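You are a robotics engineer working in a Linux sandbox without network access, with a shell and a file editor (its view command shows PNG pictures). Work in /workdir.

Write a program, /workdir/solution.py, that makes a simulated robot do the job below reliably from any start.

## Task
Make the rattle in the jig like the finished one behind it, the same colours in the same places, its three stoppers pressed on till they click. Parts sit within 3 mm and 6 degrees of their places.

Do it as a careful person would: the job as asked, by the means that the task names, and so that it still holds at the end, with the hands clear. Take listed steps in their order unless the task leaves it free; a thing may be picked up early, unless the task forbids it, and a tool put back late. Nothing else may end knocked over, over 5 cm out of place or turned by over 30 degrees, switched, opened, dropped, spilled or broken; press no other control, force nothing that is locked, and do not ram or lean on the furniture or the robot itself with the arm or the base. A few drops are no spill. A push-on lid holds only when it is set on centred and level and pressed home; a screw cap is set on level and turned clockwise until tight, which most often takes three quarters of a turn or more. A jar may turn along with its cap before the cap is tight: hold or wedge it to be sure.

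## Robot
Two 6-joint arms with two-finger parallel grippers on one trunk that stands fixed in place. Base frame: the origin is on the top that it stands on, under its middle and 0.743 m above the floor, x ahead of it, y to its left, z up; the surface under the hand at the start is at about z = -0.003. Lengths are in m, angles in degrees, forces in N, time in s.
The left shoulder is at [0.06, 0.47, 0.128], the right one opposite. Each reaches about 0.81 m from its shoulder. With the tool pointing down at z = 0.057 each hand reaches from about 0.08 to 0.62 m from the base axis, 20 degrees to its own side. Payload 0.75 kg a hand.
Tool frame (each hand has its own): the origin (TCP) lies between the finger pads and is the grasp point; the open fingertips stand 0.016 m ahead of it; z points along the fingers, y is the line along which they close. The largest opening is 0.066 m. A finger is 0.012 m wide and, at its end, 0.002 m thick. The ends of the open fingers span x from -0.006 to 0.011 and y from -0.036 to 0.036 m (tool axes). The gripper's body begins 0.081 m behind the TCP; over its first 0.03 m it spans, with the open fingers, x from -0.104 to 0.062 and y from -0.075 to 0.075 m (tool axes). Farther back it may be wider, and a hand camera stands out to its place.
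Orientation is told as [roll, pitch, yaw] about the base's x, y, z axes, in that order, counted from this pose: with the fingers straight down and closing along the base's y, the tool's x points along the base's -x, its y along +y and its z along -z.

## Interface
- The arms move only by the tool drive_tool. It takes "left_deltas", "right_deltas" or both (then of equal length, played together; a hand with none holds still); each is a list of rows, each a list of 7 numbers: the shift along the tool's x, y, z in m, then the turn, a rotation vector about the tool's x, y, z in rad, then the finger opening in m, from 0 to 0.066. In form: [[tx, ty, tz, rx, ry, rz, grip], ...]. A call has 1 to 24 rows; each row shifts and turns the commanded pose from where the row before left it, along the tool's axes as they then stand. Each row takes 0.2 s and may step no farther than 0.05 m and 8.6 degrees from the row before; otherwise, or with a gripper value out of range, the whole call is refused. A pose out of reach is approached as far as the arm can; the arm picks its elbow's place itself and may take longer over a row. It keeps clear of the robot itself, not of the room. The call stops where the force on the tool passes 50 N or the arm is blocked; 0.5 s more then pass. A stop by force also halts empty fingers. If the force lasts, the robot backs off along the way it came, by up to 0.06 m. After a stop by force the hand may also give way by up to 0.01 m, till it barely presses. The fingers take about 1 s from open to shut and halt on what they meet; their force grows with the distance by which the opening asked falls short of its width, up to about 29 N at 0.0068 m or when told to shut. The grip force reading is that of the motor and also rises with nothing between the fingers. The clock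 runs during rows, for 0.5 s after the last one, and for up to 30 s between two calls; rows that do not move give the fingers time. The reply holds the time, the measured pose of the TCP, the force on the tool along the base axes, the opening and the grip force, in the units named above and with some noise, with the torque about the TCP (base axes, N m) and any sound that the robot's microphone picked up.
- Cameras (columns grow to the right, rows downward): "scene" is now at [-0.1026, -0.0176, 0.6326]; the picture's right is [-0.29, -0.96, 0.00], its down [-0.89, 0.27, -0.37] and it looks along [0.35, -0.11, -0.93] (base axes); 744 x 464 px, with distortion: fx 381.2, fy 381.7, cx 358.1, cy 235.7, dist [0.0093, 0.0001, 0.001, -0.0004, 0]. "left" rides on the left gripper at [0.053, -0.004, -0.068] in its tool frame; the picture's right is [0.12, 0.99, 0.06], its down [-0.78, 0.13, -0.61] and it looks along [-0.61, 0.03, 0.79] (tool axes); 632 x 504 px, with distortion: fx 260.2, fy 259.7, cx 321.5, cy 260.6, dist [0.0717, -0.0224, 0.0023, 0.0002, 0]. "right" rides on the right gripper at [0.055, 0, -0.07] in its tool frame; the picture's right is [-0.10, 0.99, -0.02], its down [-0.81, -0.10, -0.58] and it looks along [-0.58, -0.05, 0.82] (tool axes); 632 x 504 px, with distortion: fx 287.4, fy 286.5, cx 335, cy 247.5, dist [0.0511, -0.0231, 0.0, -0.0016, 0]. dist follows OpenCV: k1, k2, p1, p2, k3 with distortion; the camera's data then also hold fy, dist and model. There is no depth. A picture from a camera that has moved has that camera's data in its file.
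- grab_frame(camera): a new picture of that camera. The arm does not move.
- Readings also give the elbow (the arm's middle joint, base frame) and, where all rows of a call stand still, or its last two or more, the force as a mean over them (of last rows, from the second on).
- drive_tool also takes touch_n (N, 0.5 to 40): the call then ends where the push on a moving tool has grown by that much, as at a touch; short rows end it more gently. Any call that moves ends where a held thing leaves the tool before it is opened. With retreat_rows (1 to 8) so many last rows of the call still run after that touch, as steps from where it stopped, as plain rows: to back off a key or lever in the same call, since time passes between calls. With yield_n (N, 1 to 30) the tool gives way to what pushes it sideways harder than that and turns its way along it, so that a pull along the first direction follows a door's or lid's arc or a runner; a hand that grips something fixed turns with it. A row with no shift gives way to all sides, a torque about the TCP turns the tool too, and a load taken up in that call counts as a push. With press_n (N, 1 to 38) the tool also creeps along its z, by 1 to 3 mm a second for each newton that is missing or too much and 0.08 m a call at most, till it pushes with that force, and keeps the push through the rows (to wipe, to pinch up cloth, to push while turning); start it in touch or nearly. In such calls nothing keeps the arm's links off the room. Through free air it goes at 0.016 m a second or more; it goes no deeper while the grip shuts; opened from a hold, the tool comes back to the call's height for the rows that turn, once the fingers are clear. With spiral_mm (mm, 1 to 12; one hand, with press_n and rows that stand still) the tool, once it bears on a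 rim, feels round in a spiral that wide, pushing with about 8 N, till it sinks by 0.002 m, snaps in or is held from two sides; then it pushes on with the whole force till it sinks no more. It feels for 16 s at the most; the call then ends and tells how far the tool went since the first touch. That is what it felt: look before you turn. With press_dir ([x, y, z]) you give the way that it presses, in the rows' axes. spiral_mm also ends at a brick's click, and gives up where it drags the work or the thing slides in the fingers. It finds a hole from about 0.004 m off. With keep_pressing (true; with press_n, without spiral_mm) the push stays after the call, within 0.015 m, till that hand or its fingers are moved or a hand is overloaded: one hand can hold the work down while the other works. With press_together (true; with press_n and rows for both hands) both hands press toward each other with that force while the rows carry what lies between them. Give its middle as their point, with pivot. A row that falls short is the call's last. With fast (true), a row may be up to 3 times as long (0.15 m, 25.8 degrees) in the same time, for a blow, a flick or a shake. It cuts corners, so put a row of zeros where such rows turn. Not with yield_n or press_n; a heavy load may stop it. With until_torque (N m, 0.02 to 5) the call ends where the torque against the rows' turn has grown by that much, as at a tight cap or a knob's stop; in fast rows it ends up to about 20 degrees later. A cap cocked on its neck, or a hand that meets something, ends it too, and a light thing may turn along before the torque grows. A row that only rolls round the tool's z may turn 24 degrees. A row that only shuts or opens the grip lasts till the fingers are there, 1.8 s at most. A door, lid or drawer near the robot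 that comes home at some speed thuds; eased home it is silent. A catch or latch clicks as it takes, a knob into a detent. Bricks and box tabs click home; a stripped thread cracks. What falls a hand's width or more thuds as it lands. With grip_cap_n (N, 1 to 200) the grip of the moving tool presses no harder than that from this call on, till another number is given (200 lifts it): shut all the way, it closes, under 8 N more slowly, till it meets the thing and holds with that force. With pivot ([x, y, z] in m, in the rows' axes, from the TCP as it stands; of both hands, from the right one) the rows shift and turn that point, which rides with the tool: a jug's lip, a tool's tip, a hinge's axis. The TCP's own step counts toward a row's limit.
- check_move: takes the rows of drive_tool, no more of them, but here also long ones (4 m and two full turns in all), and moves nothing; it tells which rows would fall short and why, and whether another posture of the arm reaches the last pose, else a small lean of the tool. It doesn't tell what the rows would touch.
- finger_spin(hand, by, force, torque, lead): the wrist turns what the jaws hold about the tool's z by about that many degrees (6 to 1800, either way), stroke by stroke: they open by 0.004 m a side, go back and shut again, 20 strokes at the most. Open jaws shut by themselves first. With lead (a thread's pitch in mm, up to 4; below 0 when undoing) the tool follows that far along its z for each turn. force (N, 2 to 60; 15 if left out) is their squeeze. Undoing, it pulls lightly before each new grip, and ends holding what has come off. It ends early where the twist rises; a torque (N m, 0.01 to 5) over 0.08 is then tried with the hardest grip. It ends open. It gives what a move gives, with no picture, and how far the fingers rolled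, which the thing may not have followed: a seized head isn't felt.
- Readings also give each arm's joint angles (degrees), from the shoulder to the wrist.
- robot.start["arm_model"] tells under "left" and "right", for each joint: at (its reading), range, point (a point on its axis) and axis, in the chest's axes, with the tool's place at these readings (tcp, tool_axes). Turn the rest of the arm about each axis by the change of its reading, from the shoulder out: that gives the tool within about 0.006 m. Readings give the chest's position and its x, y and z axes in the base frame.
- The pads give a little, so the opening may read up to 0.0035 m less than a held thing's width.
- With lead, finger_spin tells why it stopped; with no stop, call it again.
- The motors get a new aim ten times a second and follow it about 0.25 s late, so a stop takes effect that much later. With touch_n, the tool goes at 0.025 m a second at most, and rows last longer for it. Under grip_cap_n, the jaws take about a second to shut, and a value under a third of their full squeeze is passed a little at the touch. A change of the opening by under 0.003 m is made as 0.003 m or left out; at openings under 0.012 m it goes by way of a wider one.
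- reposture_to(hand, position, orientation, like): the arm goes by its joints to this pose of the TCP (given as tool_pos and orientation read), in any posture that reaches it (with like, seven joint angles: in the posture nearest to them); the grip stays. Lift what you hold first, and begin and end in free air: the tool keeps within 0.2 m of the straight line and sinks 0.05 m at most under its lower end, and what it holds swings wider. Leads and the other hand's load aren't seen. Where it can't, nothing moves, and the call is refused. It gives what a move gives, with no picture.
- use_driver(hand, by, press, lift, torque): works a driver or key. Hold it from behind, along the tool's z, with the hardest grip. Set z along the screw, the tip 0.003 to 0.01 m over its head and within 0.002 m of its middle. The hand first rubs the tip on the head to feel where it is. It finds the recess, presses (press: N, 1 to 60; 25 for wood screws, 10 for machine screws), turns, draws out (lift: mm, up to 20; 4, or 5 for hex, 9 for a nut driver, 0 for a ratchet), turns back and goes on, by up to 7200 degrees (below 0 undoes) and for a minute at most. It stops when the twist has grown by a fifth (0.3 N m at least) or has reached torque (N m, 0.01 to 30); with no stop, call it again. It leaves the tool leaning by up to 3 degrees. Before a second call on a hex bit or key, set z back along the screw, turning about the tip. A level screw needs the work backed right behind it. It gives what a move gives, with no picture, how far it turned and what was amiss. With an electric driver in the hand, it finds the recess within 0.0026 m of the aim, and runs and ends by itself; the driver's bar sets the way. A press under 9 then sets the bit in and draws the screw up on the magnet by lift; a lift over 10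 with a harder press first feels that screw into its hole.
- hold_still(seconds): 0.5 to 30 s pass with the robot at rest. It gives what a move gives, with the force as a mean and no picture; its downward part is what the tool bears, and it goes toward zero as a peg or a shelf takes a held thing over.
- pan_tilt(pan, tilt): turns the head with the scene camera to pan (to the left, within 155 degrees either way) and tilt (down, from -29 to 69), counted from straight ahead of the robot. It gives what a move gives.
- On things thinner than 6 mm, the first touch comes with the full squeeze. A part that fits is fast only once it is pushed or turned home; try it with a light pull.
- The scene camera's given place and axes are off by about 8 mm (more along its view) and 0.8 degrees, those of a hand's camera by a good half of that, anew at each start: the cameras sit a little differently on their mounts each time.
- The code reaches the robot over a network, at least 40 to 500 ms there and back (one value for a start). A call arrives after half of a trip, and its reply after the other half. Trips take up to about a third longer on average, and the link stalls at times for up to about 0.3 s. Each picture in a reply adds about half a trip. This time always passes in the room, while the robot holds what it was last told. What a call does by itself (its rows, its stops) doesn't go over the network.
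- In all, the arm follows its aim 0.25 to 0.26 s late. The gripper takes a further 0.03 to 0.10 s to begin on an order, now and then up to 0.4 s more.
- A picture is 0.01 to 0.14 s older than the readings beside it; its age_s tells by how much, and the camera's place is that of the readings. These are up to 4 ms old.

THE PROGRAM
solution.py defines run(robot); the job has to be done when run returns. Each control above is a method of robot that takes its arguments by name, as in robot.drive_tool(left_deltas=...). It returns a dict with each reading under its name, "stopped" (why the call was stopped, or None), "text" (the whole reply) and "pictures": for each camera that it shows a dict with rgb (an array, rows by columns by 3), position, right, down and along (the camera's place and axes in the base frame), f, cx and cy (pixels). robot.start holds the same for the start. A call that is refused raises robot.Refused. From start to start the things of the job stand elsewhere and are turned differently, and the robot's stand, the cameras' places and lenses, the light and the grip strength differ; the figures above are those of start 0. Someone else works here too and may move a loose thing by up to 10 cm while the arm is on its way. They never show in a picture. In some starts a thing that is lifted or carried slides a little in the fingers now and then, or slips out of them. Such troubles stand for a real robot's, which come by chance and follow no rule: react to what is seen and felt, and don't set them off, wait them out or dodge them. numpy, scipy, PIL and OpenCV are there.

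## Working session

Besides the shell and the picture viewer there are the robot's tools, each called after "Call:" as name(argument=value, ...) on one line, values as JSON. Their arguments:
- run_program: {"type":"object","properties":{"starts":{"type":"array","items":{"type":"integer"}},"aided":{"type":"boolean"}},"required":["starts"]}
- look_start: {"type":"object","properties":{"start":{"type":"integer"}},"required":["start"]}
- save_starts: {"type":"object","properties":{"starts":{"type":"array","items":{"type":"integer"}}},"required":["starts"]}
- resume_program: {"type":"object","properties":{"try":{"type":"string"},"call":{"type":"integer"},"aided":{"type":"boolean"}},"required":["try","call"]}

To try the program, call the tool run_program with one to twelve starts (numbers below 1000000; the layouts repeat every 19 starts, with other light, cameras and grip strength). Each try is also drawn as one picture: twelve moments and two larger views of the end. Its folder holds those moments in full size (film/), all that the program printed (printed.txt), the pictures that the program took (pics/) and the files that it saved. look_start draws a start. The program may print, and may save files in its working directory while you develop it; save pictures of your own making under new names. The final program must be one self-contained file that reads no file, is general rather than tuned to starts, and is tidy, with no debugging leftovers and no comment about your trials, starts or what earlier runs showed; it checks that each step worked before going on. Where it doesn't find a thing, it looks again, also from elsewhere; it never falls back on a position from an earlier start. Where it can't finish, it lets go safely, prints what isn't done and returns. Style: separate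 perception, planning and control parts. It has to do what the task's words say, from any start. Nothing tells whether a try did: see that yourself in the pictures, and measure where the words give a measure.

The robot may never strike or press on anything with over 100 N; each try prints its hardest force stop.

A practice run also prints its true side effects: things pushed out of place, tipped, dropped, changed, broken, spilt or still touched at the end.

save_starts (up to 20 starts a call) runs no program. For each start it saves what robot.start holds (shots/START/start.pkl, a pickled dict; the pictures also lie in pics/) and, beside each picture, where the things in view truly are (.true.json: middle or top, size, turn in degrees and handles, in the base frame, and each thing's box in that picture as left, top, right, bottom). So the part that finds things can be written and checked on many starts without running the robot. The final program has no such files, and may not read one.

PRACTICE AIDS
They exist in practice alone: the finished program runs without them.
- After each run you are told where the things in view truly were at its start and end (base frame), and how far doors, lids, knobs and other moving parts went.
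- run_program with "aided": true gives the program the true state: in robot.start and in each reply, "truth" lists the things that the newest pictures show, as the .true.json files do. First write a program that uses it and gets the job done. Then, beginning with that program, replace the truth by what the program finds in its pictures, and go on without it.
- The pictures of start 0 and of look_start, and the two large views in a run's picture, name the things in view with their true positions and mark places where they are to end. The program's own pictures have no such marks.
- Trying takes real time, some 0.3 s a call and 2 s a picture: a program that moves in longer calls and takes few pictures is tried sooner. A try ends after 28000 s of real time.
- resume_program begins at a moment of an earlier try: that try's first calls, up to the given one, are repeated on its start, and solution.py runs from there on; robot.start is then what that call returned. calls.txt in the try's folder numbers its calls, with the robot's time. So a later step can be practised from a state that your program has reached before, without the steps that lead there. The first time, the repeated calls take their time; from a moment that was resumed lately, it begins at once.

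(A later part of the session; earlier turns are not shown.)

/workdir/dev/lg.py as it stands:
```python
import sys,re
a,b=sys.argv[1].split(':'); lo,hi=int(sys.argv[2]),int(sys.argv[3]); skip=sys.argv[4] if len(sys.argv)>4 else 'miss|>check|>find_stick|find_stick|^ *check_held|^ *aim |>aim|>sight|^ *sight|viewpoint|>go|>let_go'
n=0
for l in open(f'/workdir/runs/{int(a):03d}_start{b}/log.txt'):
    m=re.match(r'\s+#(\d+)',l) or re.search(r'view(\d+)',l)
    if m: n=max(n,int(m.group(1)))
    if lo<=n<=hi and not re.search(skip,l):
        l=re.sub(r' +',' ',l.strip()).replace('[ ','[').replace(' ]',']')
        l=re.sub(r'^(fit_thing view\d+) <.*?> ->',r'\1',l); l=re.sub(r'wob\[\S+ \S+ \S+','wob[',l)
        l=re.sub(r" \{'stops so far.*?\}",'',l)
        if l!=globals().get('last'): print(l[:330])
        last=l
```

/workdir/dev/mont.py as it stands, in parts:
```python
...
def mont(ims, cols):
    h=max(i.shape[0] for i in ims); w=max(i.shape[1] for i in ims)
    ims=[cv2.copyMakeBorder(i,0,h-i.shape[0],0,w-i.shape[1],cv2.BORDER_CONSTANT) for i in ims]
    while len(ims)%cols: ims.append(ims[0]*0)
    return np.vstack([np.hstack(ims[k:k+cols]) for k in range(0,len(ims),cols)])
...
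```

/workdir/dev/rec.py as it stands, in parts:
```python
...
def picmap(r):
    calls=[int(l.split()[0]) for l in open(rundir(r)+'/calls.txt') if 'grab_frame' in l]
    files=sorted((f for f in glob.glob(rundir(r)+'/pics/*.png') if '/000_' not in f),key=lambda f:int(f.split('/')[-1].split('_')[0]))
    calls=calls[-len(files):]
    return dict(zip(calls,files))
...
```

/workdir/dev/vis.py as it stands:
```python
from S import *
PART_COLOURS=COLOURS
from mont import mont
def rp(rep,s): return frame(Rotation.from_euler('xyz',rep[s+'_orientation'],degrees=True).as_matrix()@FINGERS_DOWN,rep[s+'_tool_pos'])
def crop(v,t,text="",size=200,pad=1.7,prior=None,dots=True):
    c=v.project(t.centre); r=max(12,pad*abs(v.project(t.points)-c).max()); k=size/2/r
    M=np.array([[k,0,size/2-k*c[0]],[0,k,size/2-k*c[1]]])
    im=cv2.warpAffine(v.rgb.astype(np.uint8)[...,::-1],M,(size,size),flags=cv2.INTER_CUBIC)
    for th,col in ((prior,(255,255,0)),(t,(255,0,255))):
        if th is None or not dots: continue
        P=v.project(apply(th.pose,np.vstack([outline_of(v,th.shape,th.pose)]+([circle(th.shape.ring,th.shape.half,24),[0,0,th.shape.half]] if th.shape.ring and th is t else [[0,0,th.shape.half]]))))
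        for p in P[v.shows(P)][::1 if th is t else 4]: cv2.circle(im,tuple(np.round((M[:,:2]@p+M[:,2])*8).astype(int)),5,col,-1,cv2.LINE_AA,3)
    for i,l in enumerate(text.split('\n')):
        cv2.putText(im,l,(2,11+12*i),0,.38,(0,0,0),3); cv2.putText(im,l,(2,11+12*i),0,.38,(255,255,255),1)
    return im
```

```bash
cd /workdir; ls runs/054_start156/pics | grep png | tr '\n' ' ' | sed 's/.png//g;s/_right/r/g;s/_left/l/g;s/_scene/S/g' | cut -c380-900; echo; ls runs/054_start177/pics | grep png | tr '\n' ' ' | sed 's/.png//g;s/_right/r/g;s/_left/l/g;s/_scene/S/g' | cut -c380-900; cat dev/mont.py | head -12
```

```text
 369r 373r 376r 385r 395r 398r 401r 405r 408r 412r 417r 421r 424r 429r 432r 435r 439S 442l 445l 448l 451l 454l 458l 461l 464l 468S 471l 474l 477l 480l 483l 486l 491S 494l 497l 500l 503l 507l 511l 515S 518l 521l 524l 527l 530l 533l 537l 540l 544l 547l 550l 553l 556l 560l 563l 566l 569l 572l 575l 578l 581l 585l 588l 591l 594l 597l 600l 603l 606l 609l 613l 616l 620l 625l 628l 631l 636l 639l 642l 645l 649l 652l 658r 662r 668l 672l 675l 678l 685r 688r 692r 695r 700l 703l 707l 713l 721r 724r 730l 733l 738r 741r 745r 748r 

 349r 355r 357r 360r 365r 368r 372r 375r 379r 385r 388r 391r 394r 397r 400r 404r 407r 411r 415r 418r 421r 424r 430l 433l 436l 439l 444l 449l 464r 470r 476r 481r 484r 487r 498S 499r 503r 506r 510r 513r 516r 519r 523r 526r 531l 534l 539r 543r 547S 550l 553l 558r 561r 564r 567r 572S 575l 578l 583r 586r 591l 595l 599S 603r 606r 610r 613r 618S 621l 624l 629r 632r 635r 638r 644l 647l 650l 653l 656l 659l 662l 665l 668l 672l 675l 678l 681l 685l 688l 691l 697r 701r 706l 709l 712l 715l 719l 722l 725l 728l 731l 734l 737l 740l 
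import sys, cv2, numpy as np
def mont(ims, cols):
    h=max(i.shape[0] for i in ims); w=max(i.shape[1] for i in ims)
    ims=[cv2.copyMakeBorder(i,0,h-i.shape[0],0,w-i.shape[1],cv2.BORDER_CONSTANT) for i in ims]
    while len(ims)%cols: ims.append(ims[0]*0)
    return np.vstack([np.hstack(ims[k:k+cols]) for k in range(0,len(ims),cols)])
if __name__=='__main__':
    # mont.py cols file[:x0,y0,x1,y1[:scale]] ...
    cols=int(sys.argv[1]); ims=[]
    for a in sys.argv[2:]:
        p=a.split(':'); im=cv2.imread(p[0])
        if len(p)>1 and p[1]:
```

```bash
cd /workdir/dev && A=../runs/054_start156/pics; B=../runs/054_start177/pics; python3 mont.py 3 $A/442_left.png $A/445_left.png $A/471_left.png $B/481_right.png $B/487_right.png $B/499_right.png
```

```text
(no output)
```

View /workdir/dev/v.png

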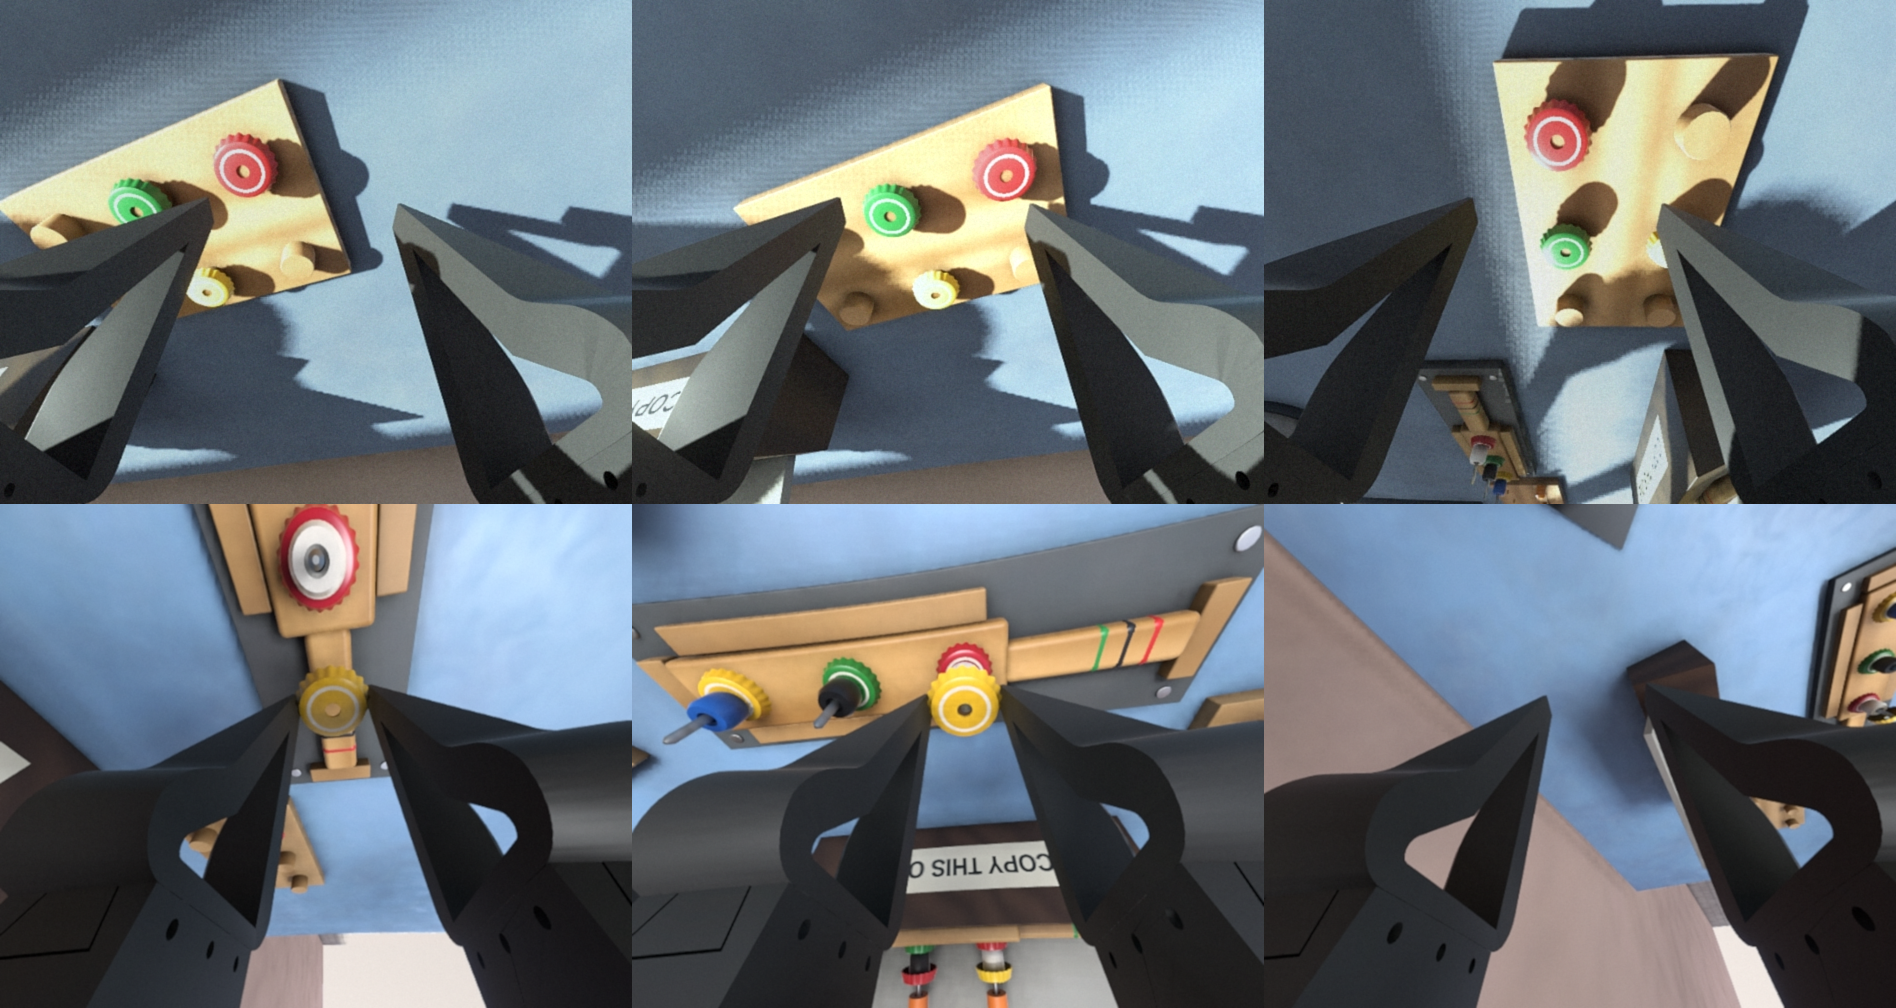

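```bash
cd /workdir/dev; B=../runs/054_start177/pics; sed -n 487,498p ../runs/054_start177/calls.txt | tr '\n' ';'; python3 mont.py 3 $B/503_right.png:216,110,436,290:2.5 $B/506_right.png:216,110,436,290:2.5 $B/513_right.png:216,110,436,290:2.5
```

```text
487 681.0 s grab_frame;488 686.7 s drive_tool;489 687.5 s drive_tool;490 692.4 s drive_tool;491 693.2 s drive_tool;492 693.2 s grab_frame;493 696.5 s drive_tool;494 697.3 s drive_tool;495 697.3 s grab_frame;496 703.4 s drive_tool;497 704.2 s drive_tool;498 705.2 s pan_tilt;
```

View /workdir/dev/v.png

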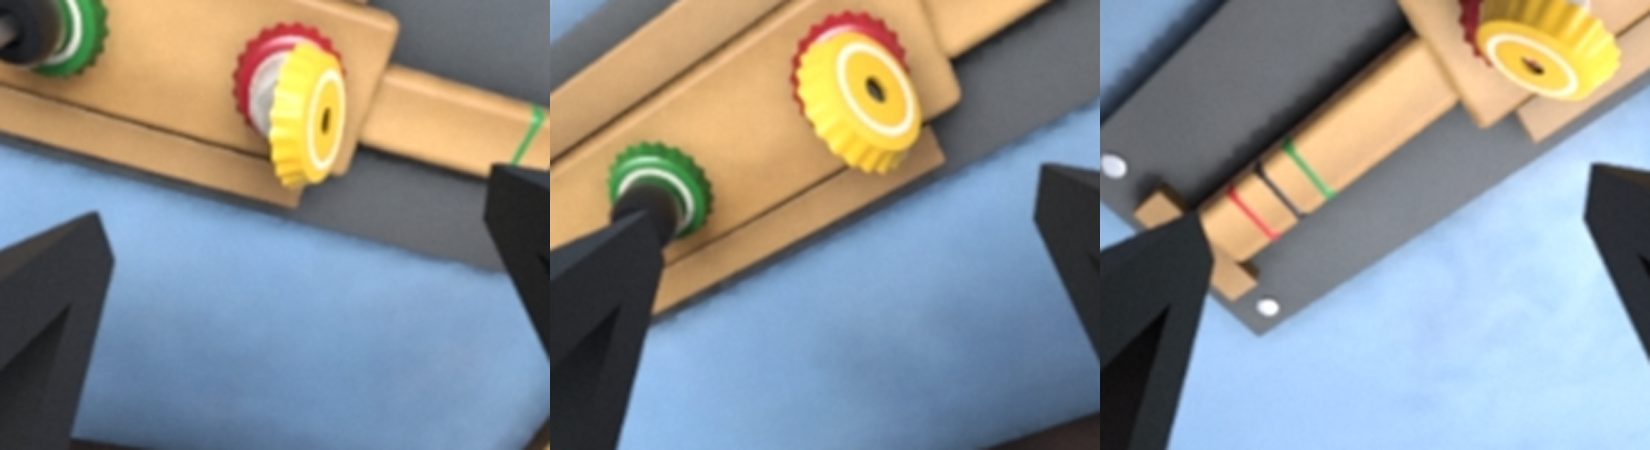

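```bash
cd /workdir/dev; grep -n "def picmap" -A8 rec.py; python3 - <<'EOF'
import os,glob
L=[l.split() for l in open('../runs/054_start177/calls.txt')]
print(' '.join(f'{l[0]}{l[3][0]}{float(l[1])-float(k[1]):.1f}' for k,l in zip(L,L[1:]) if l[0].isdigit() and 455<int(l[0])<502))
P=sorted(glob.glob('../runs/054_start177/pics/*.png')); print([os.path.basename(p)[:5] for p in P if 455<int(os.path.basename(p)[:3])<505])
EOF
```

```text
8:def picmap(r):
9-    calls=[int(l.split()[0]) for l in open(rundir(r)+'/calls.txt') if 'grab_frame' in l]
10-    files=sorted((f for f in glob.glob(rundir(r)+'/pics/*.png') if '/000_' not in f),key=lambda f:int(f.split('/')[-1].split('_')[0]))
11-    calls=calls[-len(files):]
12-    return dict(zip(calls,files))
13-def picfile(r,n): return picmap(r)[n]
14-def mkview(r,d):
15-    v=object.__new__(View); v.__dict__.update(d); v.hidden=cv2.imdecode(d['hidden'],0); f=picfile(r,d['n'])
16-    if f not in _c:
456d0.8 457g0.0 458d3.0 459d0.7 460g0.1 461d5.5 462d1.4 463d0.8 464g0.0 465d1.8 466d0.8 467g0.0 468d5.3 469d0.7 470g0.1 471d1.8 472d0.8 473g0.0 474d6.3 475d0.9 476g0.1 477d1.9 478d0.7 479g0.1 480d6.3 481d0.8 482d4.8 483d0.8 484g0.0 485d1.8 486d0.8 487g0.0 488d5.7 489d0.8 490d4.9 491d0.8 492g0.0 493d3.3 494d0.8 495g0.0 496d6.1 497d0.8 498p1.0 499g0.1 500d5.1 501d0.8
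['464_r', '470_r', '476_r', '481_r', '484_r', '487_r', '498_s', '499_r', '503_r']
```

```bash
cd /workdir/dev && python3 - <<'EOF'
from rec import *
m=picmap('54:177'); print([(k,v.split('/')[-1][:5]) for k,v in m.items() if 440<int(v.split('/')[-1].split('_')[0])<512])
k=[k for k,v in m.items() if '487_' in v][0]
L=[l.split() for l in open('../runs/054_start177/calls.txt')]
print(' '.join(f'{l[0]}{l[3][0]}{float(l[1])-float(j[1]):.1f}' for j,l in zip(L,L[1:]) if l[0].isdigit() and k-12<int(l[0])<k+22))
ks=sorted(m); i=ks.index(k)
cv2.imwrite('v.png',mont([cv2.resize(cv2.imread(m[n])[120:280,230:430],None,fx=2.5,fy=2.5,interpolation=cv2.INTER_CUBIC) for n in ks[i-1:i+1]],3))
EOF
```

```text
[(400, '444_l'), (405, '449_l'), (419, '464_r'), (425, '470_r'), (430, '476_r'), (435, '481_r'), (438, '484_r'), (441, '487_r'), (452, '498_s'), (453, '499_r'), (457, '503_r'), (460, '506_r'), (464, '510_r')]
430g0.1 431d2.3 432d1.2 433d1.1 434d1.4 435g0.0 436d4.1 437d0.8 438g0.0 439d1.3 440d0.8 441g0.0 442d1.0 443d0.7 444d0.8 445d0.8 446d2.8 447d2.0 448d1.4 449d4.9 450d0.8 451p1.0 452g0.0 453g1.6 454r0.9 455d4.8 456d0.8 457g0.0 458d3.0 459d0.7 460g0.1 461d5.5 462d1.4
```

```bash
cd /workdir/dev; grep -c '^!! thread' ../runs/0{32,37,39,43,47,49,52,53}_*/log.txt | grep -v ':0'; python3 lg.py 53:154 413 421 fit_thing | cut -c1-170; cat th2.py | head -20; for r in "43 47 49" "52" "53"; do python3 th2.py $r | tail -4 | cut -c1-200; done
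```

```text
../runs/039_start203/log.txt:1
../runs/053_start154/log.txt:1
#413 t646 r n3 [330.4 -89. 72.6] [-0.9, 0.0, -1.6] F [2.8, 3.3, 5.1] w22.6>28.3/12.0
miss [-1. -1.3 -2.6] dq*10 [0.1 -0.1 5.2 -0.1 -2.9 1.4] lag [1. 3.7 1. -0.7 -1. 1.]
#414 t647 r n1 [331.1 -87.3 69.7] [-0.6, -0.2, -1.3] F [1.5, 1.0, 5.5] w22.6>28.3/12.0
miss [-0.3 0.4 2.6] dq*10 [0.6 -2.4 -1.3 -0.1 2.3 -1.1] lag [0.1 3.7 1. -0.1 -1. -1.]
#415 t648 r n1 [332.1 -87.7 67.1] [-0.5, -0.1, -1.4] F [1.0, 3.0, 5.8] w22.6>28.3/12.1
miss [0.7 -0. -0.] dq*10 [-1.2 -0.4 0.6 1.3 -1.9 -2.4] lag [-1. 3.7 1. 0.9 -1. 1.]
>aim 0
>check_held
held <yellow [1.9 -0.1 9.9] ax[-0.5 0.6 -57.3] q0.97>
check_held -> view416 0.0s
>find_stick view416
learn_from_jig view416 None -> [332.3 -102.1 -2.7]y-92t[-0. -0.1] 153/217 wob[ 0.2 0.1 0.4 -1.4 0.3 0.4] tab-3.0 s0.961 0.1s
find_stick -> [332.3 -102.1 -2.7]y-92t[-0. -0.1] 0.1s
aim-pose [-0.8 0.2 -2.7]
aim -> [334.7 -82.2 64.9]y-3t[0.9 1.1] 0.2s
#417 t650 r n1 [331.6 -88.3 66.3] [-0.6, 0.0, -1.5] F [-0.8, -3.0, 2.8] w22.6>28.3/11.4
miss [0.3 -0.8 -0.8] dq*10 [-0. -0. 1.6 -2. -1.1 1.7] lag [-1. 3.7 1. 1. 1. -1.]
#418 t651 r n1 [331.1 -88.3 65.9] [-0.6, 0.2, -1.5] F [-0.9, 0.3, 5.3] w22.6>28.3/11.6
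miss [-0.2 -0.8 -0.4] dq*10 [-0.2 0.5 0.1 -0.3 1.9 -0.1] lag [-1. 3.7 1. 1. -1. -1.]
#419 t652 r n1 [331.1 -87.9 64.3] [-0.3, 0.0, -1.5] F [2.3, 4.4, 5.4] w22.6>28.3/11.9
miss [-0.2 -0.4 -1.6] dq*10 [0.3 -0.6 4.3 -0.8 -5.1 0.6] lag [-1. 3.7 1. 1. -1. -1.]
#420 t653 r n1 [331.3 -87.9 67.3] [-0.6, 0.2, -1.5] F [-6.0, -8.3, -3.7] w22.6>28.3/11.9
miss [0. -0.4 -0.1] dq*10 [-1.1 1.1 -1.7 2.1 3. -0.8] lag [1. 1.8 -1. -1. 1. 1.]
#421 t656 r n7 [331.5 -85.7 56.3] [-0.1, -0.3, -1.4] F [-4.7, -3.9, -2.4] w22.6>21.6/0.1 stopped in row 7 (right hand): the held thing left the tool; the commanded pose i
!! thread Mishap('stopped in row 7 (right hand): the held thing left the tool; the commanded pose is now the measured one')
>recover
# error budget of threading, in hand frame (fwd, left)
import sys,re,glob,collections,numpy as np
np.set_printoptions(precision=2,suppress=True,linewidth=200)
C=collections.defaultdict(list); f=lambda s:np.array(s.split(),float)
for r in sys.argv[1:]:
  for d in sorted(glob.glob(f'/workdir/runs/{int(r):03d}_start*')):
    try: L=open(d+'/log.txt').read()
    except: continue
    for seg in L.split('>thread')[1:]:
        ok=re.split(r'>let_go|!! ',seg)[0]
        parts=re.split(r'aim-pose \[(.*?)\]',ok); col=re.search(r'held <(\w+)',ok)
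        if not col or len(parts)<7: continue
        k={'orange':'stopper','red':'cap','green':'cap','yellow':'cap'}.get(col.group(1),'bead')
        yaw=np.radians(float(re.search(r'go -> .*?\]y(-?\d+)',ok).group(1))); R=np.array([[np.cos(yaw),np.sin(yaw),0],[-np.sin(yaw),np.cos(yaw),0],[0,0,1]])
        ms=re.findall(r'miss \[(.*?)\]',parts[4]); a2=f(parts[3])
        before=f(ms[-2]) if len(ms)>1 else -a2-[0,0,3]
        held=re.findall(r'held <\w+ \[(.*?)\] ax\[(.*?)\]',ok)
        row=np.r_[len(parts)==7,R@a2,R@before,R@f(ms[-1]),R@f(parts[5]),f(held[1][0])[[0,2]],f(held[1][1])[:2],(f(held[2][0])-f(held[1][0]))[[0,2]],(f(held[2][1])-f(held[1][1]))[0]]
        C[k].append(row)
        if not row[0]: print(d[-11:],k,row[1:].round(1))
 std  [0.67 0.63 0.91 0.29 0.29 0.8  0.71 0.7  1.   0.55 0.56 1.11 0.94 1.18 3.89 0.99 0.26 0.27 0.87]
stopper 59 
 mean [ 0.4  -0.16 -3.18 -0.08  0.07 -0.06 -0.02  0.36  3.28  0.09 -0.25  6.79  2.45 10.96 -0.42 -0.18  0.   -0.03 -0.06] 
 std  [0.5  0.67 0.79 0.36 0.29 0.82 0.54 0.5  0.66 0.51 0.45 0.61 0.8  1.14 1.59 1.12 0.11 0.16 0.42]
 std  [0.63 0.65 0.9  0.28 0.31 0.69 0.65 0.68 1.45 0.49 0.65 1.44 1.01 1.16 5.15 1.28 0.14 0.16 0.88]
stopper 20 
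 mean [ 0.16  0.19 -3.18 -0.03  0.02  0.14 -0.28  0.54  3.06  0.35 -0.49  6.89  2.5  10.54  0.02 -0.02  0.05 -0.09 -0.27] 
 std  [0.7  0.46 0.89 0.27 0.29 0.55 0.56 0.54 0.6  0.46 0.48 0.64 0.5  0.92 2.39 0.5  0.16 0.27 0.54]
 std  [0.64 0.57 1.06 0.32 0.39 0.69 0.7  0.8  1.15 0.52 0.78 1.31 1.15 1.2  2.65 1.52 0.23 0.3  1.11]
stopper 21 
 mean [ 0.09  0.13 -2.9   0.08 -0.05 -0.2  -0.1   0.35  3.16  0.11 -0.33  6.91  2.6  10.69 -0.49  0.17  0.02 -0.02 -0.11] 
 std  [0.63 0.69 0.83 0.24 0.31 0.8  0.69 0.63 0.45 0.66 0.63 0.49 0.57 0.86 1.76 1.05 0.07 0.08 0.62]
```

```bash
cd /workdir; cat src/34_parts.py; sed -n 109,139p src/36_bench.py
```

```text
# ======================================================================================
# Perception: the parts
# ======================================================================================

GREY_AS_ORANGE, WOOD_AS_ORANGE = 0.5, 0.85  # how much like orange these look


def likeness(colour, colours):
    """How much like a thing of this colour pixels look: about 1 more on it than beside it."""
    red, green = np.moveaxis(chroma(colours), -1, 0)
    blue = np.maximum(-2 * (red + green) - 0.4, 0)
    if "sunlit" in colour:  # half bleached and half in the shade, it is known by its edges alone
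        return np.zeros_like(blue)
    if colour == "white":
        return 0.7 * np.log(colours.min(-1) + 12) - 0.8 * np.maximum(red + green, 0)
    if colour in ("black", "shaded white"):
        return -0.7 * np.log(colours.max(-1) + 12) - 0.7 * blue
    bleached = np.clip((colours[..., :2].min(-1) - 195) / 80, 0, 0.4)
    level = {"red": 3 * (red - 0.7 * abs(green) - 0.04), "green": 4 * np.minimum(-red, green),
             "yellow": 2.5 * (green - 2 * abs(red)) + 0.2 + bleached, "blue": blue, "wood": 4 * warmth(colours),
             "orange": 3.5 * np.minimum(red, 2 * green - red + 0.15) + GREY_AS_ORANGE}[colour]
    return np.maximum(level, 0)


def likeness_picture(view, colour):
    if colour not in view.cache:
        view.cache[colour] = likeness(colour, cv2.GaussianBlur(view.rgb, (0, 0), 1.0))
    return view.cache[colour]


def best_places(scores, points, apart):
    peaks = (scores > 0.08) & (scores == cv2.dilate(scores, np.ones((2 * apart + 1,) * 2)))
    return sorted(zip(scores[peaks], points[peaks]), key=lambda spot: -spot[0])


def find_spots(view, colour, plane, half):
    """The places on a level plane that stand out like a part of this colour, the best first."""
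    if colour == "sunlit orange":
        return find_rims(view, plane, half)
    step = 2 * MM
    points = apply(plane, plane_grid(*half, step))
    pixels = view.project(points)
    level = view.sample(pixels, likeness_picture(view, colour))
    radius = shape_of(colour).radius / step
    if colour == "orange":
        level = np.maximum(level, WOOD_AS_ORANGE)
    elif colour == "white":  # the dark hole is filled in
        level = cv2.morphologyEx(level, cv2.MORPH_CLOSE, cv2.getStructuringElement(cv2.MORPH_ELLIPSE, (5, 5)))
    smooth = cv2.GaussianBlur(level, (0, 0), 0.8)
    rings = (circle(size, count=12)[:, :2] for size in (0.5 * radius, radius + 3.5))
    within, around = (np.sort([shift_image(smooth, way, order=0, mode="nearest") for way in ring], 0) for ring in rings)
    return best_places((within[:9].mean(0) - around[7:11].mean(0)) * view.shows(pixels), points, round(1.3 * radius))


def find_rims(view, plane, half):
    """The places on a level plane at which two round edges show like those of a stopper, the best first."""
    points = apply(plane, plane_grid(*half, MM))
    scores = view.shows(view.project(points)).astype(np.float32)
    for radius, height in STOPPER_RIMS:
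        image = tones(view.sample(view.project(points + UP * height)))
        inner, outer = (np.array([cv2.getRectSubPix(image, image.shape[1::-1], tuple(way[:2] + np.divide(half, MM)))
                                  for way in circle(radius / MM + side, count=16)]) for side in (-0.8, 1.0))
        scores *= np.sqrt(np.minimum(length(inner - outer), 0.4).mean(0))
    return best_places(scores, points, 10)


def loop_in_picture(view, pose, loop):
    """The pixels of a closed loop given in a thing's frame, and its outward normals."""
    pixels = view.project(apply(pose, loop))
    normals = unit((np.roll(pixels, 1, 0) - np.roll(pixels, -1, 0))[:, ::-1] * [-1, 1])
    return pixels, normals * np.sign(((pixels - pixels.mean(0)) * normals).sum())


def top_shown(view, pose):
    """How squarely a thing's top faces the camera: from 1 to -1."""
    return unit(apply(invert(pose), view.pose[:3, 3]))[2]


def outline_of(view, shape, pose):
    return silhouette(shape.points, apply(invert(pose), view.pose[:3, 3]), 64 if shape.radius < 0.02 else 150)


def outline_contrast(view, thing, offsets=np.zeros((1, 1, 2))):
    """How much more like a thing it looks just inside its outline than outside, for each shift of it."""
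    pixels, normals = loop_in_picture(view, thing.pose, outline_of(view, thing.shape, thing.pose))
    if "sunlit" in thing.colour:
        step = length(np.subtract(*(tones(view.sample(pixels + offsets + way * normals)) for way in (-1.5, 1.5))))
    else:
        level = likeness_picture(view, thing.colour)
        step = np.subtract(*(view.sample(pixels + offsets + way * normals, level) for way in (-3, 3)))
    shown = view.shows(pixels + offsets)
    return (np.clip(step, -0.5, 0.5) * shown).sum(1) / np.maximum(shown.sum(1), 0.6 * len(pixels))


def fit_thing(view, thing, turns, shifts, search):
    """Fit a thing to a view: the thing in its new pose, scored by the share of its outline that is met.

    turns and shifts tell by how much it may have moved, about and along the base's axes; search is
    how far away it is looked for. Blur and glare swell an outline, so that is fitted as well.
    """
    shape = thing.shape

    def posed(values):
        return frame(turn(*values[:3]) @ thing.pose[:3, :3], thing.centre + values[3:6])

    def edges(pixels, normals, reach):
        return find_edges(view, pixels, normals, reach, lambda colours: likeness(thing.colour, colours), 0.4)

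    def measure(values, reach):
        loops = [(outline_of(view, shape, posed(values)), edges, 0.5 if shape.ring else 1.0, 1)]
        if shape.ring and top_shown(view, posed(values)) > 0.35:
            loops.append((circle(shape.ring, shape.half, 32), functools.partial(find_ridges, view), 2.0, 0))
        if thing.colour == "sunlit orange" and top_shown(view, posed(values)) > 0.5:
            loops.append((circle(*STOPPER_RIMS[0], 32), edges, 1.0, 0))
        tried, matches = 0, []
        for points, finder, weight, swelling in loops:
            pixels, normals = loop_in_picture(view, posed(values), points)
            found, strength = finder(pixels + swelling * values[6] * normals, normals, reach)
            sought = view.shows(pixels) & np.isfinite(strength)
            used = sought & (strength > 0.07)
            tried += sought.sum()
            if used.sum() < 0.2 * sought.sum() - 2:  # without its ring, a bottle top is not top side up
                return 0, None
            matches.append((points[used], found[used], weight * normals[used], np.full(used.sum(), weight * swelling)))
        points, found, normals, swelling = (np.concatenate(column) for column in zip(*matches))
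        return tried, lambda v: ((view.project(apply(posed(v), points)) - found) * normals).sum(1) + swelling * v[6]

    if apply(invert(view.pose), thing.centre)[2] < 0.03:
        return Thing(thing.colour, thing.pose)
    span = search * view.focal[0] / length(thing.centre - view.pose[:3, 3])
    offsets = plane_grid(span, span, 2)[..., :2].reshape(-1, 1, 2)
    scores = outline_contrast(view, thing, offsets) * (1 - 0.15 * length(offsets[:, 0]) / (span + 2))
    outline = outline_of(view, shape, thing.pose)
    expected = view.project(apply(thing.pose, outline))
    target, weights = expected + offsets[scores.argmax()], view.shows(expected)[:, None] / 3
    start = np.r_[np.zeros(6), 0.8 * (thing.colour == "white")]
    covariance = np.diag(np.r_[turns * np.ones(3), shifts * np.ones(3), 0.7] ** 2)
    covariance[3:6, 3:6] += thing.spread
    rough, _ = solve(lambda v: ((view.project(apply(posed(v), outline)) - target) * weights).ravel(),
                     start, start, covariance, 100.0)
    fit = fit_outline(measure, rough, start, covariance, (4, 3, 2) if "sunlit" in thing.colour else (7, 5, 3, 3))
    return Thing(thing.colour, posed(fit.values), fit.matched / max(fit.tried, 30), fit.covariance[3:6, 3:6])


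def refit(view, part, turns, shifts, search, needed=0.5):
    """A known part fitted anew, where it is expected or a little way off, or None."""
    best = Thing(part.colour, part.pose)
    for look, span in itertools.product([part.colour] + ["shaded white"] * (part.colour == "white"), (search, 0)):
        found = fit_thing(view, replace(part, colour=look), turns, shifts, span)
        if found.score > best.score and outline_contrast(view, found)[0] > 0.04:
            best = found
        if best.score > 0.85:
            break
    else:
        found = fit_thing(view, replace(part, colour=f"sunlit {part.colour}"), turns, shifts, 0)
        best = max(best, replace(found, score=found.score - 0.15), key=lambda thing: thing.score)
    return replace(best, colour=part.colour) if best.score > needed else None


def inner_pixels(view, part):
    pixels = view.project(apply(part.pose, outline_of(view, part.shape, part.pose)))
    return np.vstack([pixels + share * (pixels.mean(0) - pixels) for share in (0.15, 0.35, 0.55)])


def mere_ring(view, bead):
    """Whether what was fitted as a bead is only the ring on a bottle top, with that top's colour inside it."""
    colours = view.sample(inner_pixels(view, bead))
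    return np.median(length(chroma(colours)) - likeness("blue", colours)) > 0.18


def holed(view, part):
    """Whether a dark hole shows in a part's top."""
    rings = (apply(part.pose, circle(share * part.shape.radius, part.shape.half)) for share in (0.15, 0.55))
    middle, around = (brightness(view.sample(view.project(ring))) for ring in rings)
    return np.percentile(middle, 20) < np.median(around) - 0.25


def recognised(view, part):
    """How surely a fitted outline is a part of its colour: up to 1, or 0 if too doubtful."""
    inside, upright = inner_pixels(view, part), abs(part.axis[2]) > 0.98
    sureness = (part.score + outline_contrast(view, part)[0]) / 1.5
    needed = 0.77 if not upright else 0.62 if part.shape is BEAD else 0.7
    if sureness < needed or view.shows(inside).mean() < 0.6:
        return 0
    if part.shape is CAP:
        return sureness * (abs(top_shown(view, part.pose)) > 0.35)
    hue = np.median(warmth(view.sample(inside[view.shows(inside)])))
    bluer_than_table = hue < np.percentile(warmth(view.rgb[::4, ::4]), 15) - 0.05
    return sureness * {"blue": bluer_than_table, "black": hue < 0.2 and not bluer_than_table,
                       "white": abs(hue) < 0.14 and (holed(view, part) or not upright),
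                       "orange": hue > 0.3, "sunlit orange": hue > 0.04 and not holed(view, part)}[part.colour]


def locate_part(view, colour, point, scale, fallen):
    """The part that stands or lies near a point, or None. Only one that may have fallen is tried upside down."""
    def fitted(rotation, turns):
        search = 2 * MM if "sunlit" in colour else 7 * MM
        return fit_thing(view, Thing(colour, frame(rotation * scale, point)), np.radians(turns), 10 * MM, search)

    best = fitted(np.eye(3), 1.5)
    if best.score < 0.9 and "sunlit" not in colour:
        tilt, turns = (18, 6) if SHAPES[colour] is CAP else (90, [1.5, 1.5, 25])
        others = [(fitted(turn(z=angle * DEG) @ turn(y=tilt * DEG), turns), 0.08) for angle in range(0, 360, 40)]
        if fallen and SHAPES[colour] is not BEAD:
            others.append((fitted(turn(y=np.pi), 1.5), 0.16 if SHAPES[colour].ring else 0.08))
        other, handicap = max(others, key=lambda entry: entry[0].score - entry[1])
        best = other if other.score > max(best.score + handicap, 0.7) else best
    best.score = recognised(view, best) * (abs(best.centre - point)[2] < 25 * MM)
    return best if best.score else None
    def examine(self, views, point):
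        """Bring the map up to date around a point by two views from near by; gives the parts seen in both."""
        views = [self.open_table(view) for view in views]
        for number, board in enumerate(self.boards):
            if length(board.centre - point) < 0.16:
                found = fit_thing(views[0], board, [1e-4, 1e-4, 3 * DEG], [0.01, 0.01, 2 * MM], 20 * MM)
                found.pose[2, 3] = self.calibration.table
                self.boards[number] = found if found.score > 0.6 else board
        plane = frame(origin=[*point[:2], self.calibration.table + 14 * MM])
        seen = []
        for look, (first, second) in itertools.product([*COLOURS, "sunlit orange"], (views, views[::-1])):
            colour = look.split()[-1]
            for score, spot in find_spots(first, look, plane, (0.15, 0.15))[:4]:
                known = [part.score for part in seen
                         if part.colour == colour and length((part.centre - spot)[:2]) < 12 * MM]
                if max(known, default=0) > SEEN_TWICE + 0.88 * (look == colour) or score < 0.12:
                    continue
                part = locate_part(first, look, spot, self.calibration.scale, colour == self.missing)
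                if part is not None:
                    again = fit_thing(second, part, np.radians([1.5, 1.5, 10]), 0.7 * MM, 12 * MM)
                    sureness = recognised(second, again)
                    again.score, part.score = SEEN_TWICE + (part.score + sureness) / 2, SEEN_ONCE + part.score
                    seen.append(replace(again if sureness else part, colour=colour))
        unseen = [part for part in self.parts if length(part.centre - point) > 0.1 or not any(
            view.shows(view.project(part.centre + circle(part.radius + 5 * MM))).all() for view in views)]
        self.parts = []
        for part in sorted(seen, key=lambda part: -part.score) + unseen:
            if all(length((part.centre - kept.centre)[:2]) > kept.radius + 5 * MM for kept in self.parts):
                self.parts.append(part)
        return [part for part in self.parts if part in seen and part.score > SEEN_TWICE]
```

```bash
cd /workdir && sed -n 34,96p src/20_things.py; grep -n "def tones" -B32 -A32 src/30_views.py | cut -d- -f2- | head -90
```

```text
    return np.vstack([circle(radius * MM, height * MM) for radius, height in rings])


CAP = Shape("bottle top", lathed((15.4, -3.25), (13.3, 3.25)), ring=9.85 * MM)
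BEAD = Shape("bead", lathed((7.1, -8), (8.6, -4), (8.6, 4), (7.1, 8)))
STOPPER = Shape("stopper", lathed((7.9, -8), (8, 4.6), (5, 8)))
SHAPES = {"red": CAP, "yellow": CAP, "green": CAP, "white": BEAD, "black": BEAD, "blue": BEAD,
          "orange": STOPPER, "wood": Shape("board", corners(BOARD))}
STOPPER_RIMS = np.array([[5, 8], [8, 4.6]]) * MM  # the radius and the height of its top's two edges
COLOURS = list(SHAPES)[:7]
PIN = lathed((2.0, 22.0), (2.0, 60.7), (0.8, 63.2))
LAYERS = (CAP, BEAD, CAP, STOPPER)
SEATS = np.array([25.25, 36.5, 42.1, 62.8]) * MM  # the heights of the layers' middles

# The finished rattle leans back on its stand; the stand's frame lies on the table under it.
STAND = np.array([[[-172, -46, 0], [172, 66, 92]], [[-162, -28, 0], [162, 72, 156]]]) * MM
BEYOND_STAND = np.array([[-2000, 200, 0], [2000, 2000, 2000]]) * MM  # the hands keep out of it
ON_STAND = frame(turn(x=-20 * DEG), [0, 0, 109 * MM]) @ frame(origin=[0, 0, -40.5 * MM])


def shape_of(look):
    """The shape that goes with a colour, or with a way in which it may look, such as "shaded white"."""
    return SHAPES[look.split()[-1]]


@dataclass(eq=False)
class Thing:
    """A part or a board. Its pose holds the scale, and its z runs from foot to top."""

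    colour: str
    pose: np.ndarray
    score: float = 0.0
    spread: np.ndarray = field(default_factory=lambda: np.zeros((3, 3)))  # the covariance of its place

    @property
    def shape(self):
        return shape_of(self.colour)

    @property
    def centre(self):
        return self.pose[:3, 3]

    @property
    def axis(self):
        return unit(self.pose[:3, 2])

    @property
    def radius(self):
        return self.shape.radius * length(self.pose[:3, 0])

    @property
    def half(self):
        return self.shape.half * length(self.pose[:3, 0])

    @property
    def points(self):
        return apply(self.pose, self.shape.points)

    def seen_in(self, pose):
        """The same thing in another frame, in which the present one has this pose."""
        return Thing(self.colour, pose @ self.pose, self.score, pose[:3, :3] @ self.spread @ pose[:3, :3].T)


        """Mark the picture of a convex body as of no use."""
        points = apply(invert(self.pose), points)
        front, behind = points[points[:, 2] > 0.01][:, None], points[points[:, 2] <= 0.01]
        cut = front + (behind - front) * (front[..., 2:] - 0.01) / (front - behind)[..., 2:]
        if len(front):
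            hull = cv2.convexHull(np.round(self.pixels(np.vstack([*front, *cut]))).astype(np.int32))
            cv2.fillConvexPoly(self.hidden, hull, 255)
            cv2.polylines(self.hidden, [hull], True, 255, 2 * margin + 1)

    def without(self, bodies, margin=3):
        """A copy of this view in which more convex bodies are hidden."""
        other = object.__new__(View)
        other.__dict__.update(self.__dict__, hidden=self.hidden.copy())
        for points in bodies:
            other.hide(points, margin)
        return other


def warmth(colours):
    """Positive on wood, near zero on grey, negative on the table."""
    return (colours[..., 0] - colours[..., 2]) / (colours[..., 0] + colours[..., 2] + 20)


def brightness(colours):
    return np.log(colours.mean(-1) + 12)


def glare(colours):
    """Near 1 where the sun bleaches a warm colour."""
    return (colours[..., 0] / 255) ** 4


81:def tones(colours):
    """Colours on a scale on which a step shows alike in the shade and in the glare."""
    return np.log(colours + 30) + (colours / 255) ** 6


def chroma(colours):
    """Red against green and green against blue: much the same in light and in shade."""
    return (colours[..., :2] - colours[..., 1:]) / (colours[..., :2] + colours[..., 1:] + 16)


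def silhouette(points, eye, count):
    """Evenly spread points on the outline of a convex body that is seen from the eye."""
    rays = (points - eye) @ turn_between(-UP, unit(points.mean(0) - eye))
    flat = rays[:, :2] / rays[:, 2:]
    order = cv2.convexHull(flat.astype(np.float32), returnPoints=False)[:, 0]
    order = np.r_[order, order[0]]
    way = np.r_[0, np.cumsum(length(np.diff(flat[order], axis=0)))]
    return np.stack([np.interp(np.arange(count) / count * way[-1], way, values) for values in points[order].T], 1)


def outward_normals(to_pixels, points, tangents, outward):
    """The unit normals of an outline in the picture."""
    here = to_pixels(points)
    normals = unit((to_pixels(points + 1e-4 * tangents) - here)[:, ::-1] * [-1, 1])
    return normals * np.sign(((to_pixels(points + 1e-4 * outward) - here) * normals).sum(1))[:, None]


def profiles(view, pixels, normals, reach):
    """The colours along each normal, pixel by pixel."""
    lines = pixels[:, None] + normals[:, None] * np.arange(-reach, reach + 1)[:, None]
    along = (normals[:, ::-1] * [-1, 1])[:, None]
    return sum(view.sample(lines + side * along) for side in (-1, 0, 1)) / 3
```

Call:
save_starts(starts=[300,301,302,303,304,305,306,307,308,309,310,311,312,313,314,315,316,317,318,319])

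```text
shots/300: start.pkl, pics/000_scene.true.json, pics/000_right.true.json, pics/000_left.true.json
shots/301: start.pkl, pics/000_scene.true.json, pics/000_right.true.json, pics/000_left.true.json
shots/302: start.pkl, pics/000_scene.true.json, pics/000_right.true.json, pics/000_left.true.json
shots/303: start.pkl, pics/000_scene.true.json, pics/000_right.true.json, pics/000_left.true.json
shots/304: start.pkl, pics/000_scene.true.json, pics/000_right.true.json, pics/000_left.true.json
shots/305: start.pkl, pics/000_scene.true.json, pics/000_right.true.json, pics/000_left.true.json
shots/306: start.pkl, pics/000_scene.true.json, pics/000_right.true.json, pics/000_left.true.json
shots/307: start.pkl, pics/000_scene.true.json, pics/000_right.true.json, pics/000_left.true.json
shots/308: start.pkl, pics/000_scene.true.json, pics/000_right.true.json, pics/000_left.true.json
shots/309: start.pkl, pics/000_scene.true.json, pics/000_right.true.json, pics/000_left.true.json
shots/310: start.pkl, pics/000_scene.true.json, pics/000_right.true.json, pics/000_left.true.json
shots/311: start.pkl, pics/000_scene.true.json, pics/000_right.true.json, pics/000_left.true.json
shots/312: start.pkl, pics/000_scene.true.json, pics/000_right.true.json, pics/000_left.true.json
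shots/313: start.pkl, pics/000_scene.true.json, pics/000_right.true.json, pics/000_left.true.json
shots/314: start.pkl, pics/000_scene.true.json, pics/000_right.true.json, pics/000_left.true.json
shots/315: start.pkl, pics/000_scene.true.json, pics/000_right.true.json, pics/000_left.true.json
shots/316: start.pkl, pics/000_scene.true.json, pics/000_right.true.json, pics/000_left.true.json
shots/317: start.pkl, pics/000_scene.true.json, pics/000_right.true.json, pics/000_left.true.json
shots/318: start.pkl, pics/000_scene.true.json, pics/000_right.true.json, pics/000_left.true.json
shots/319: start.pkl, pics/000_scene.true.json, pics/000_right.true.json, pics/000_left.true.json
```

Call:
save_starts(starts=[320,321,322,323,324,325,326,327,328,329,330,331,332,333,334,335,336,337,338,339])

```text
shots/320: start.pkl, pics/000_scene.true.json, pics/000_right.true.json, pics/000_left.true.json
shots/321: start.pkl, pics/000_scene.true.json, pics/000_right.true.json, pics/000_left.true.json
shots/322: start.pkl, pics/000_scene.true.json, pics/000_right.true.json, pics/000_left.true.json
shots/323: start.pkl, pics/000_scene.true.json, pics/000_right.true.json, pics/000_left.true.json
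shots/324: start.pkl, pics/000_scene.true.json, pics/000_right.true.json, pics/000_left.true.json
shots/325: start.pkl, pics/000_scene.true.json, pics/000_right.true.json, pics/000_left.true.json
shots/326: start.pkl, pics/000_scene.true.json, pics/000_right.true.json, pics/000_left.true.json
shots/327: start.pkl, pics/000_scene.true.json, pics/000_right.true.json, pics/000_left.true.json
shots/328: start.pkl, pics/000_scene.true.json, pics/000_right.true.json, pics/000_left.true.json
shots/329: start.pkl, pics/000_scene.true.json, pics/000_right.true.json, pics/000_left.true.json
shots/330: start.pkl, pics/000_scene.true.json, pics/000_right.true.json, pics/000_left.true.json
shots/331: start.pkl, pics/000_scene.true.json, pics/000_right.true.json, pics/000_left.true.json
shots/332: start.pkl, pics/000_scene.true.json, pics/000_right.true.json, pics/000_left.true.json
shots/333: start.pkl, pics/000_scene.true.json, pics/000_right.true.json, pics/000_left.true.json
shots/334: start.pkl, pics/000_scene.true.json, pics/000_right.true.json, pics/000_left.true.json
shots/335: start.pkl, pics/000_scene.true.json, pics/000_right.true.json, pics/000_left.true.json
shots/336: start.pkl, pics/000_scene.true.json, pics/000_right.true.json, pics/000_left.true.json
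shots/337: start.pkl, pics/000_scene.true.json, pics/000_right.true.json, pics/000_left.true.json
shots/338: start.pkl, pics/000_scene.true.json, pics/000_right.true.json, pics/000_left.true.json
shots/339: start.pkl, pics/000_scene.true.json, pics/000_right.true.json, pics/000_left.true.json
```

Call:
save_starts(starts=[340,341,342,343,344,345,346,347,348,349,350,351,352,353,354,355,356,357,358,359])

```text
shots/340: start.pkl, pics/000_scene.true.json, pics/000_right.true.json, pics/000_left.true.json
shots/341: start.pkl, pics/000_scene.true.json, pics/000_right.true.json, pics/000_left.true.json
shots/342: start.pkl, pics/000_scene.true.json, pics/000_right.true.json, pics/000_left.true.json
shots/343: start.pkl, pics/000_scene.true.json, pics/000_right.true.json, pics/000_left.true.json
shots/344: start.pkl, pics/000_scene.true.json, pics/000_right.true.json, pics/000_left.true.json
shots/345: start.pkl, pics/000_scene.true.json, pics/000_right.true.json, pics/000_left.true.json
shots/346: start.pkl, pics/000_scene.true.json, pics/000_right.true.json, pics/000_left.true.json
shots/347: start.pkl, pics/000_scene.true.json, pics/000_right.true.json, pics/000_left.true.json
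shots/348: start.pkl, pics/000_scene.true.json, pics/000_right.true.json, pics/000_left.true.json
shots/349: start.pkl, pics/000_scene.true.json, pics/000_right.true.json, pics/000_left.true.json
shots/350: start.pkl, pics/000_scene.true.json, pics/000_right.true.json, pics/000_left.true.json
shots/351: start.pkl, pics/000_scene.true.json, pics/000_right.true.json, pics/000_left.true.json
shots/352: start.pkl, pics/000_scene.true.json, pics/000_right.true.json, pics/000_left.true.json
shots/353: start.pkl, pics/000_scene.true.json, pics/000_right.true.json, pics/000_left.true.json
shots/354: start.pkl, pics/000_scene.true.json, pics/000_right.true.json, pics/000_left.true.json
shots/355: start.pkl, pics/000_scene.true.json, pics/000_right.true.json, pics/000_left.true.json
shots/356: start.pkl, pics/000_scene.true.json, pics/000_right.true.json, pics/000_left.true.json
shots/357: start.pkl, pics/000_scene.true.json, pics/000_right.true.json, pics/000_left.true.json
shots/358: start.pkl, pics/000_scene.true.json, pics/000_right.true.json, pics/000_left.true.json
shots/359: start.pkl, pics/000_scene.true.json, pics/000_right.true.json, pics/000_left.true.json
```

```bash
cd /workdir/dev; python3 - <<'EOF'
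import cv2,glob
from mont import mont
ims=[]
for s in range(300,360):
    im=cv2.resize(cv2.imread(glob.glob(f'../shots/{s}/pics/*scene.png')[0]),(196,122),interpolation=cv2.INTER_AREA); cv2.putText(im,str(s),(2,14),0,.5,(255,0,255),2); ims.append(im)
cv2.imwrite('v.png',mont(ims,10))
EOF
```

```text
(no output)
```

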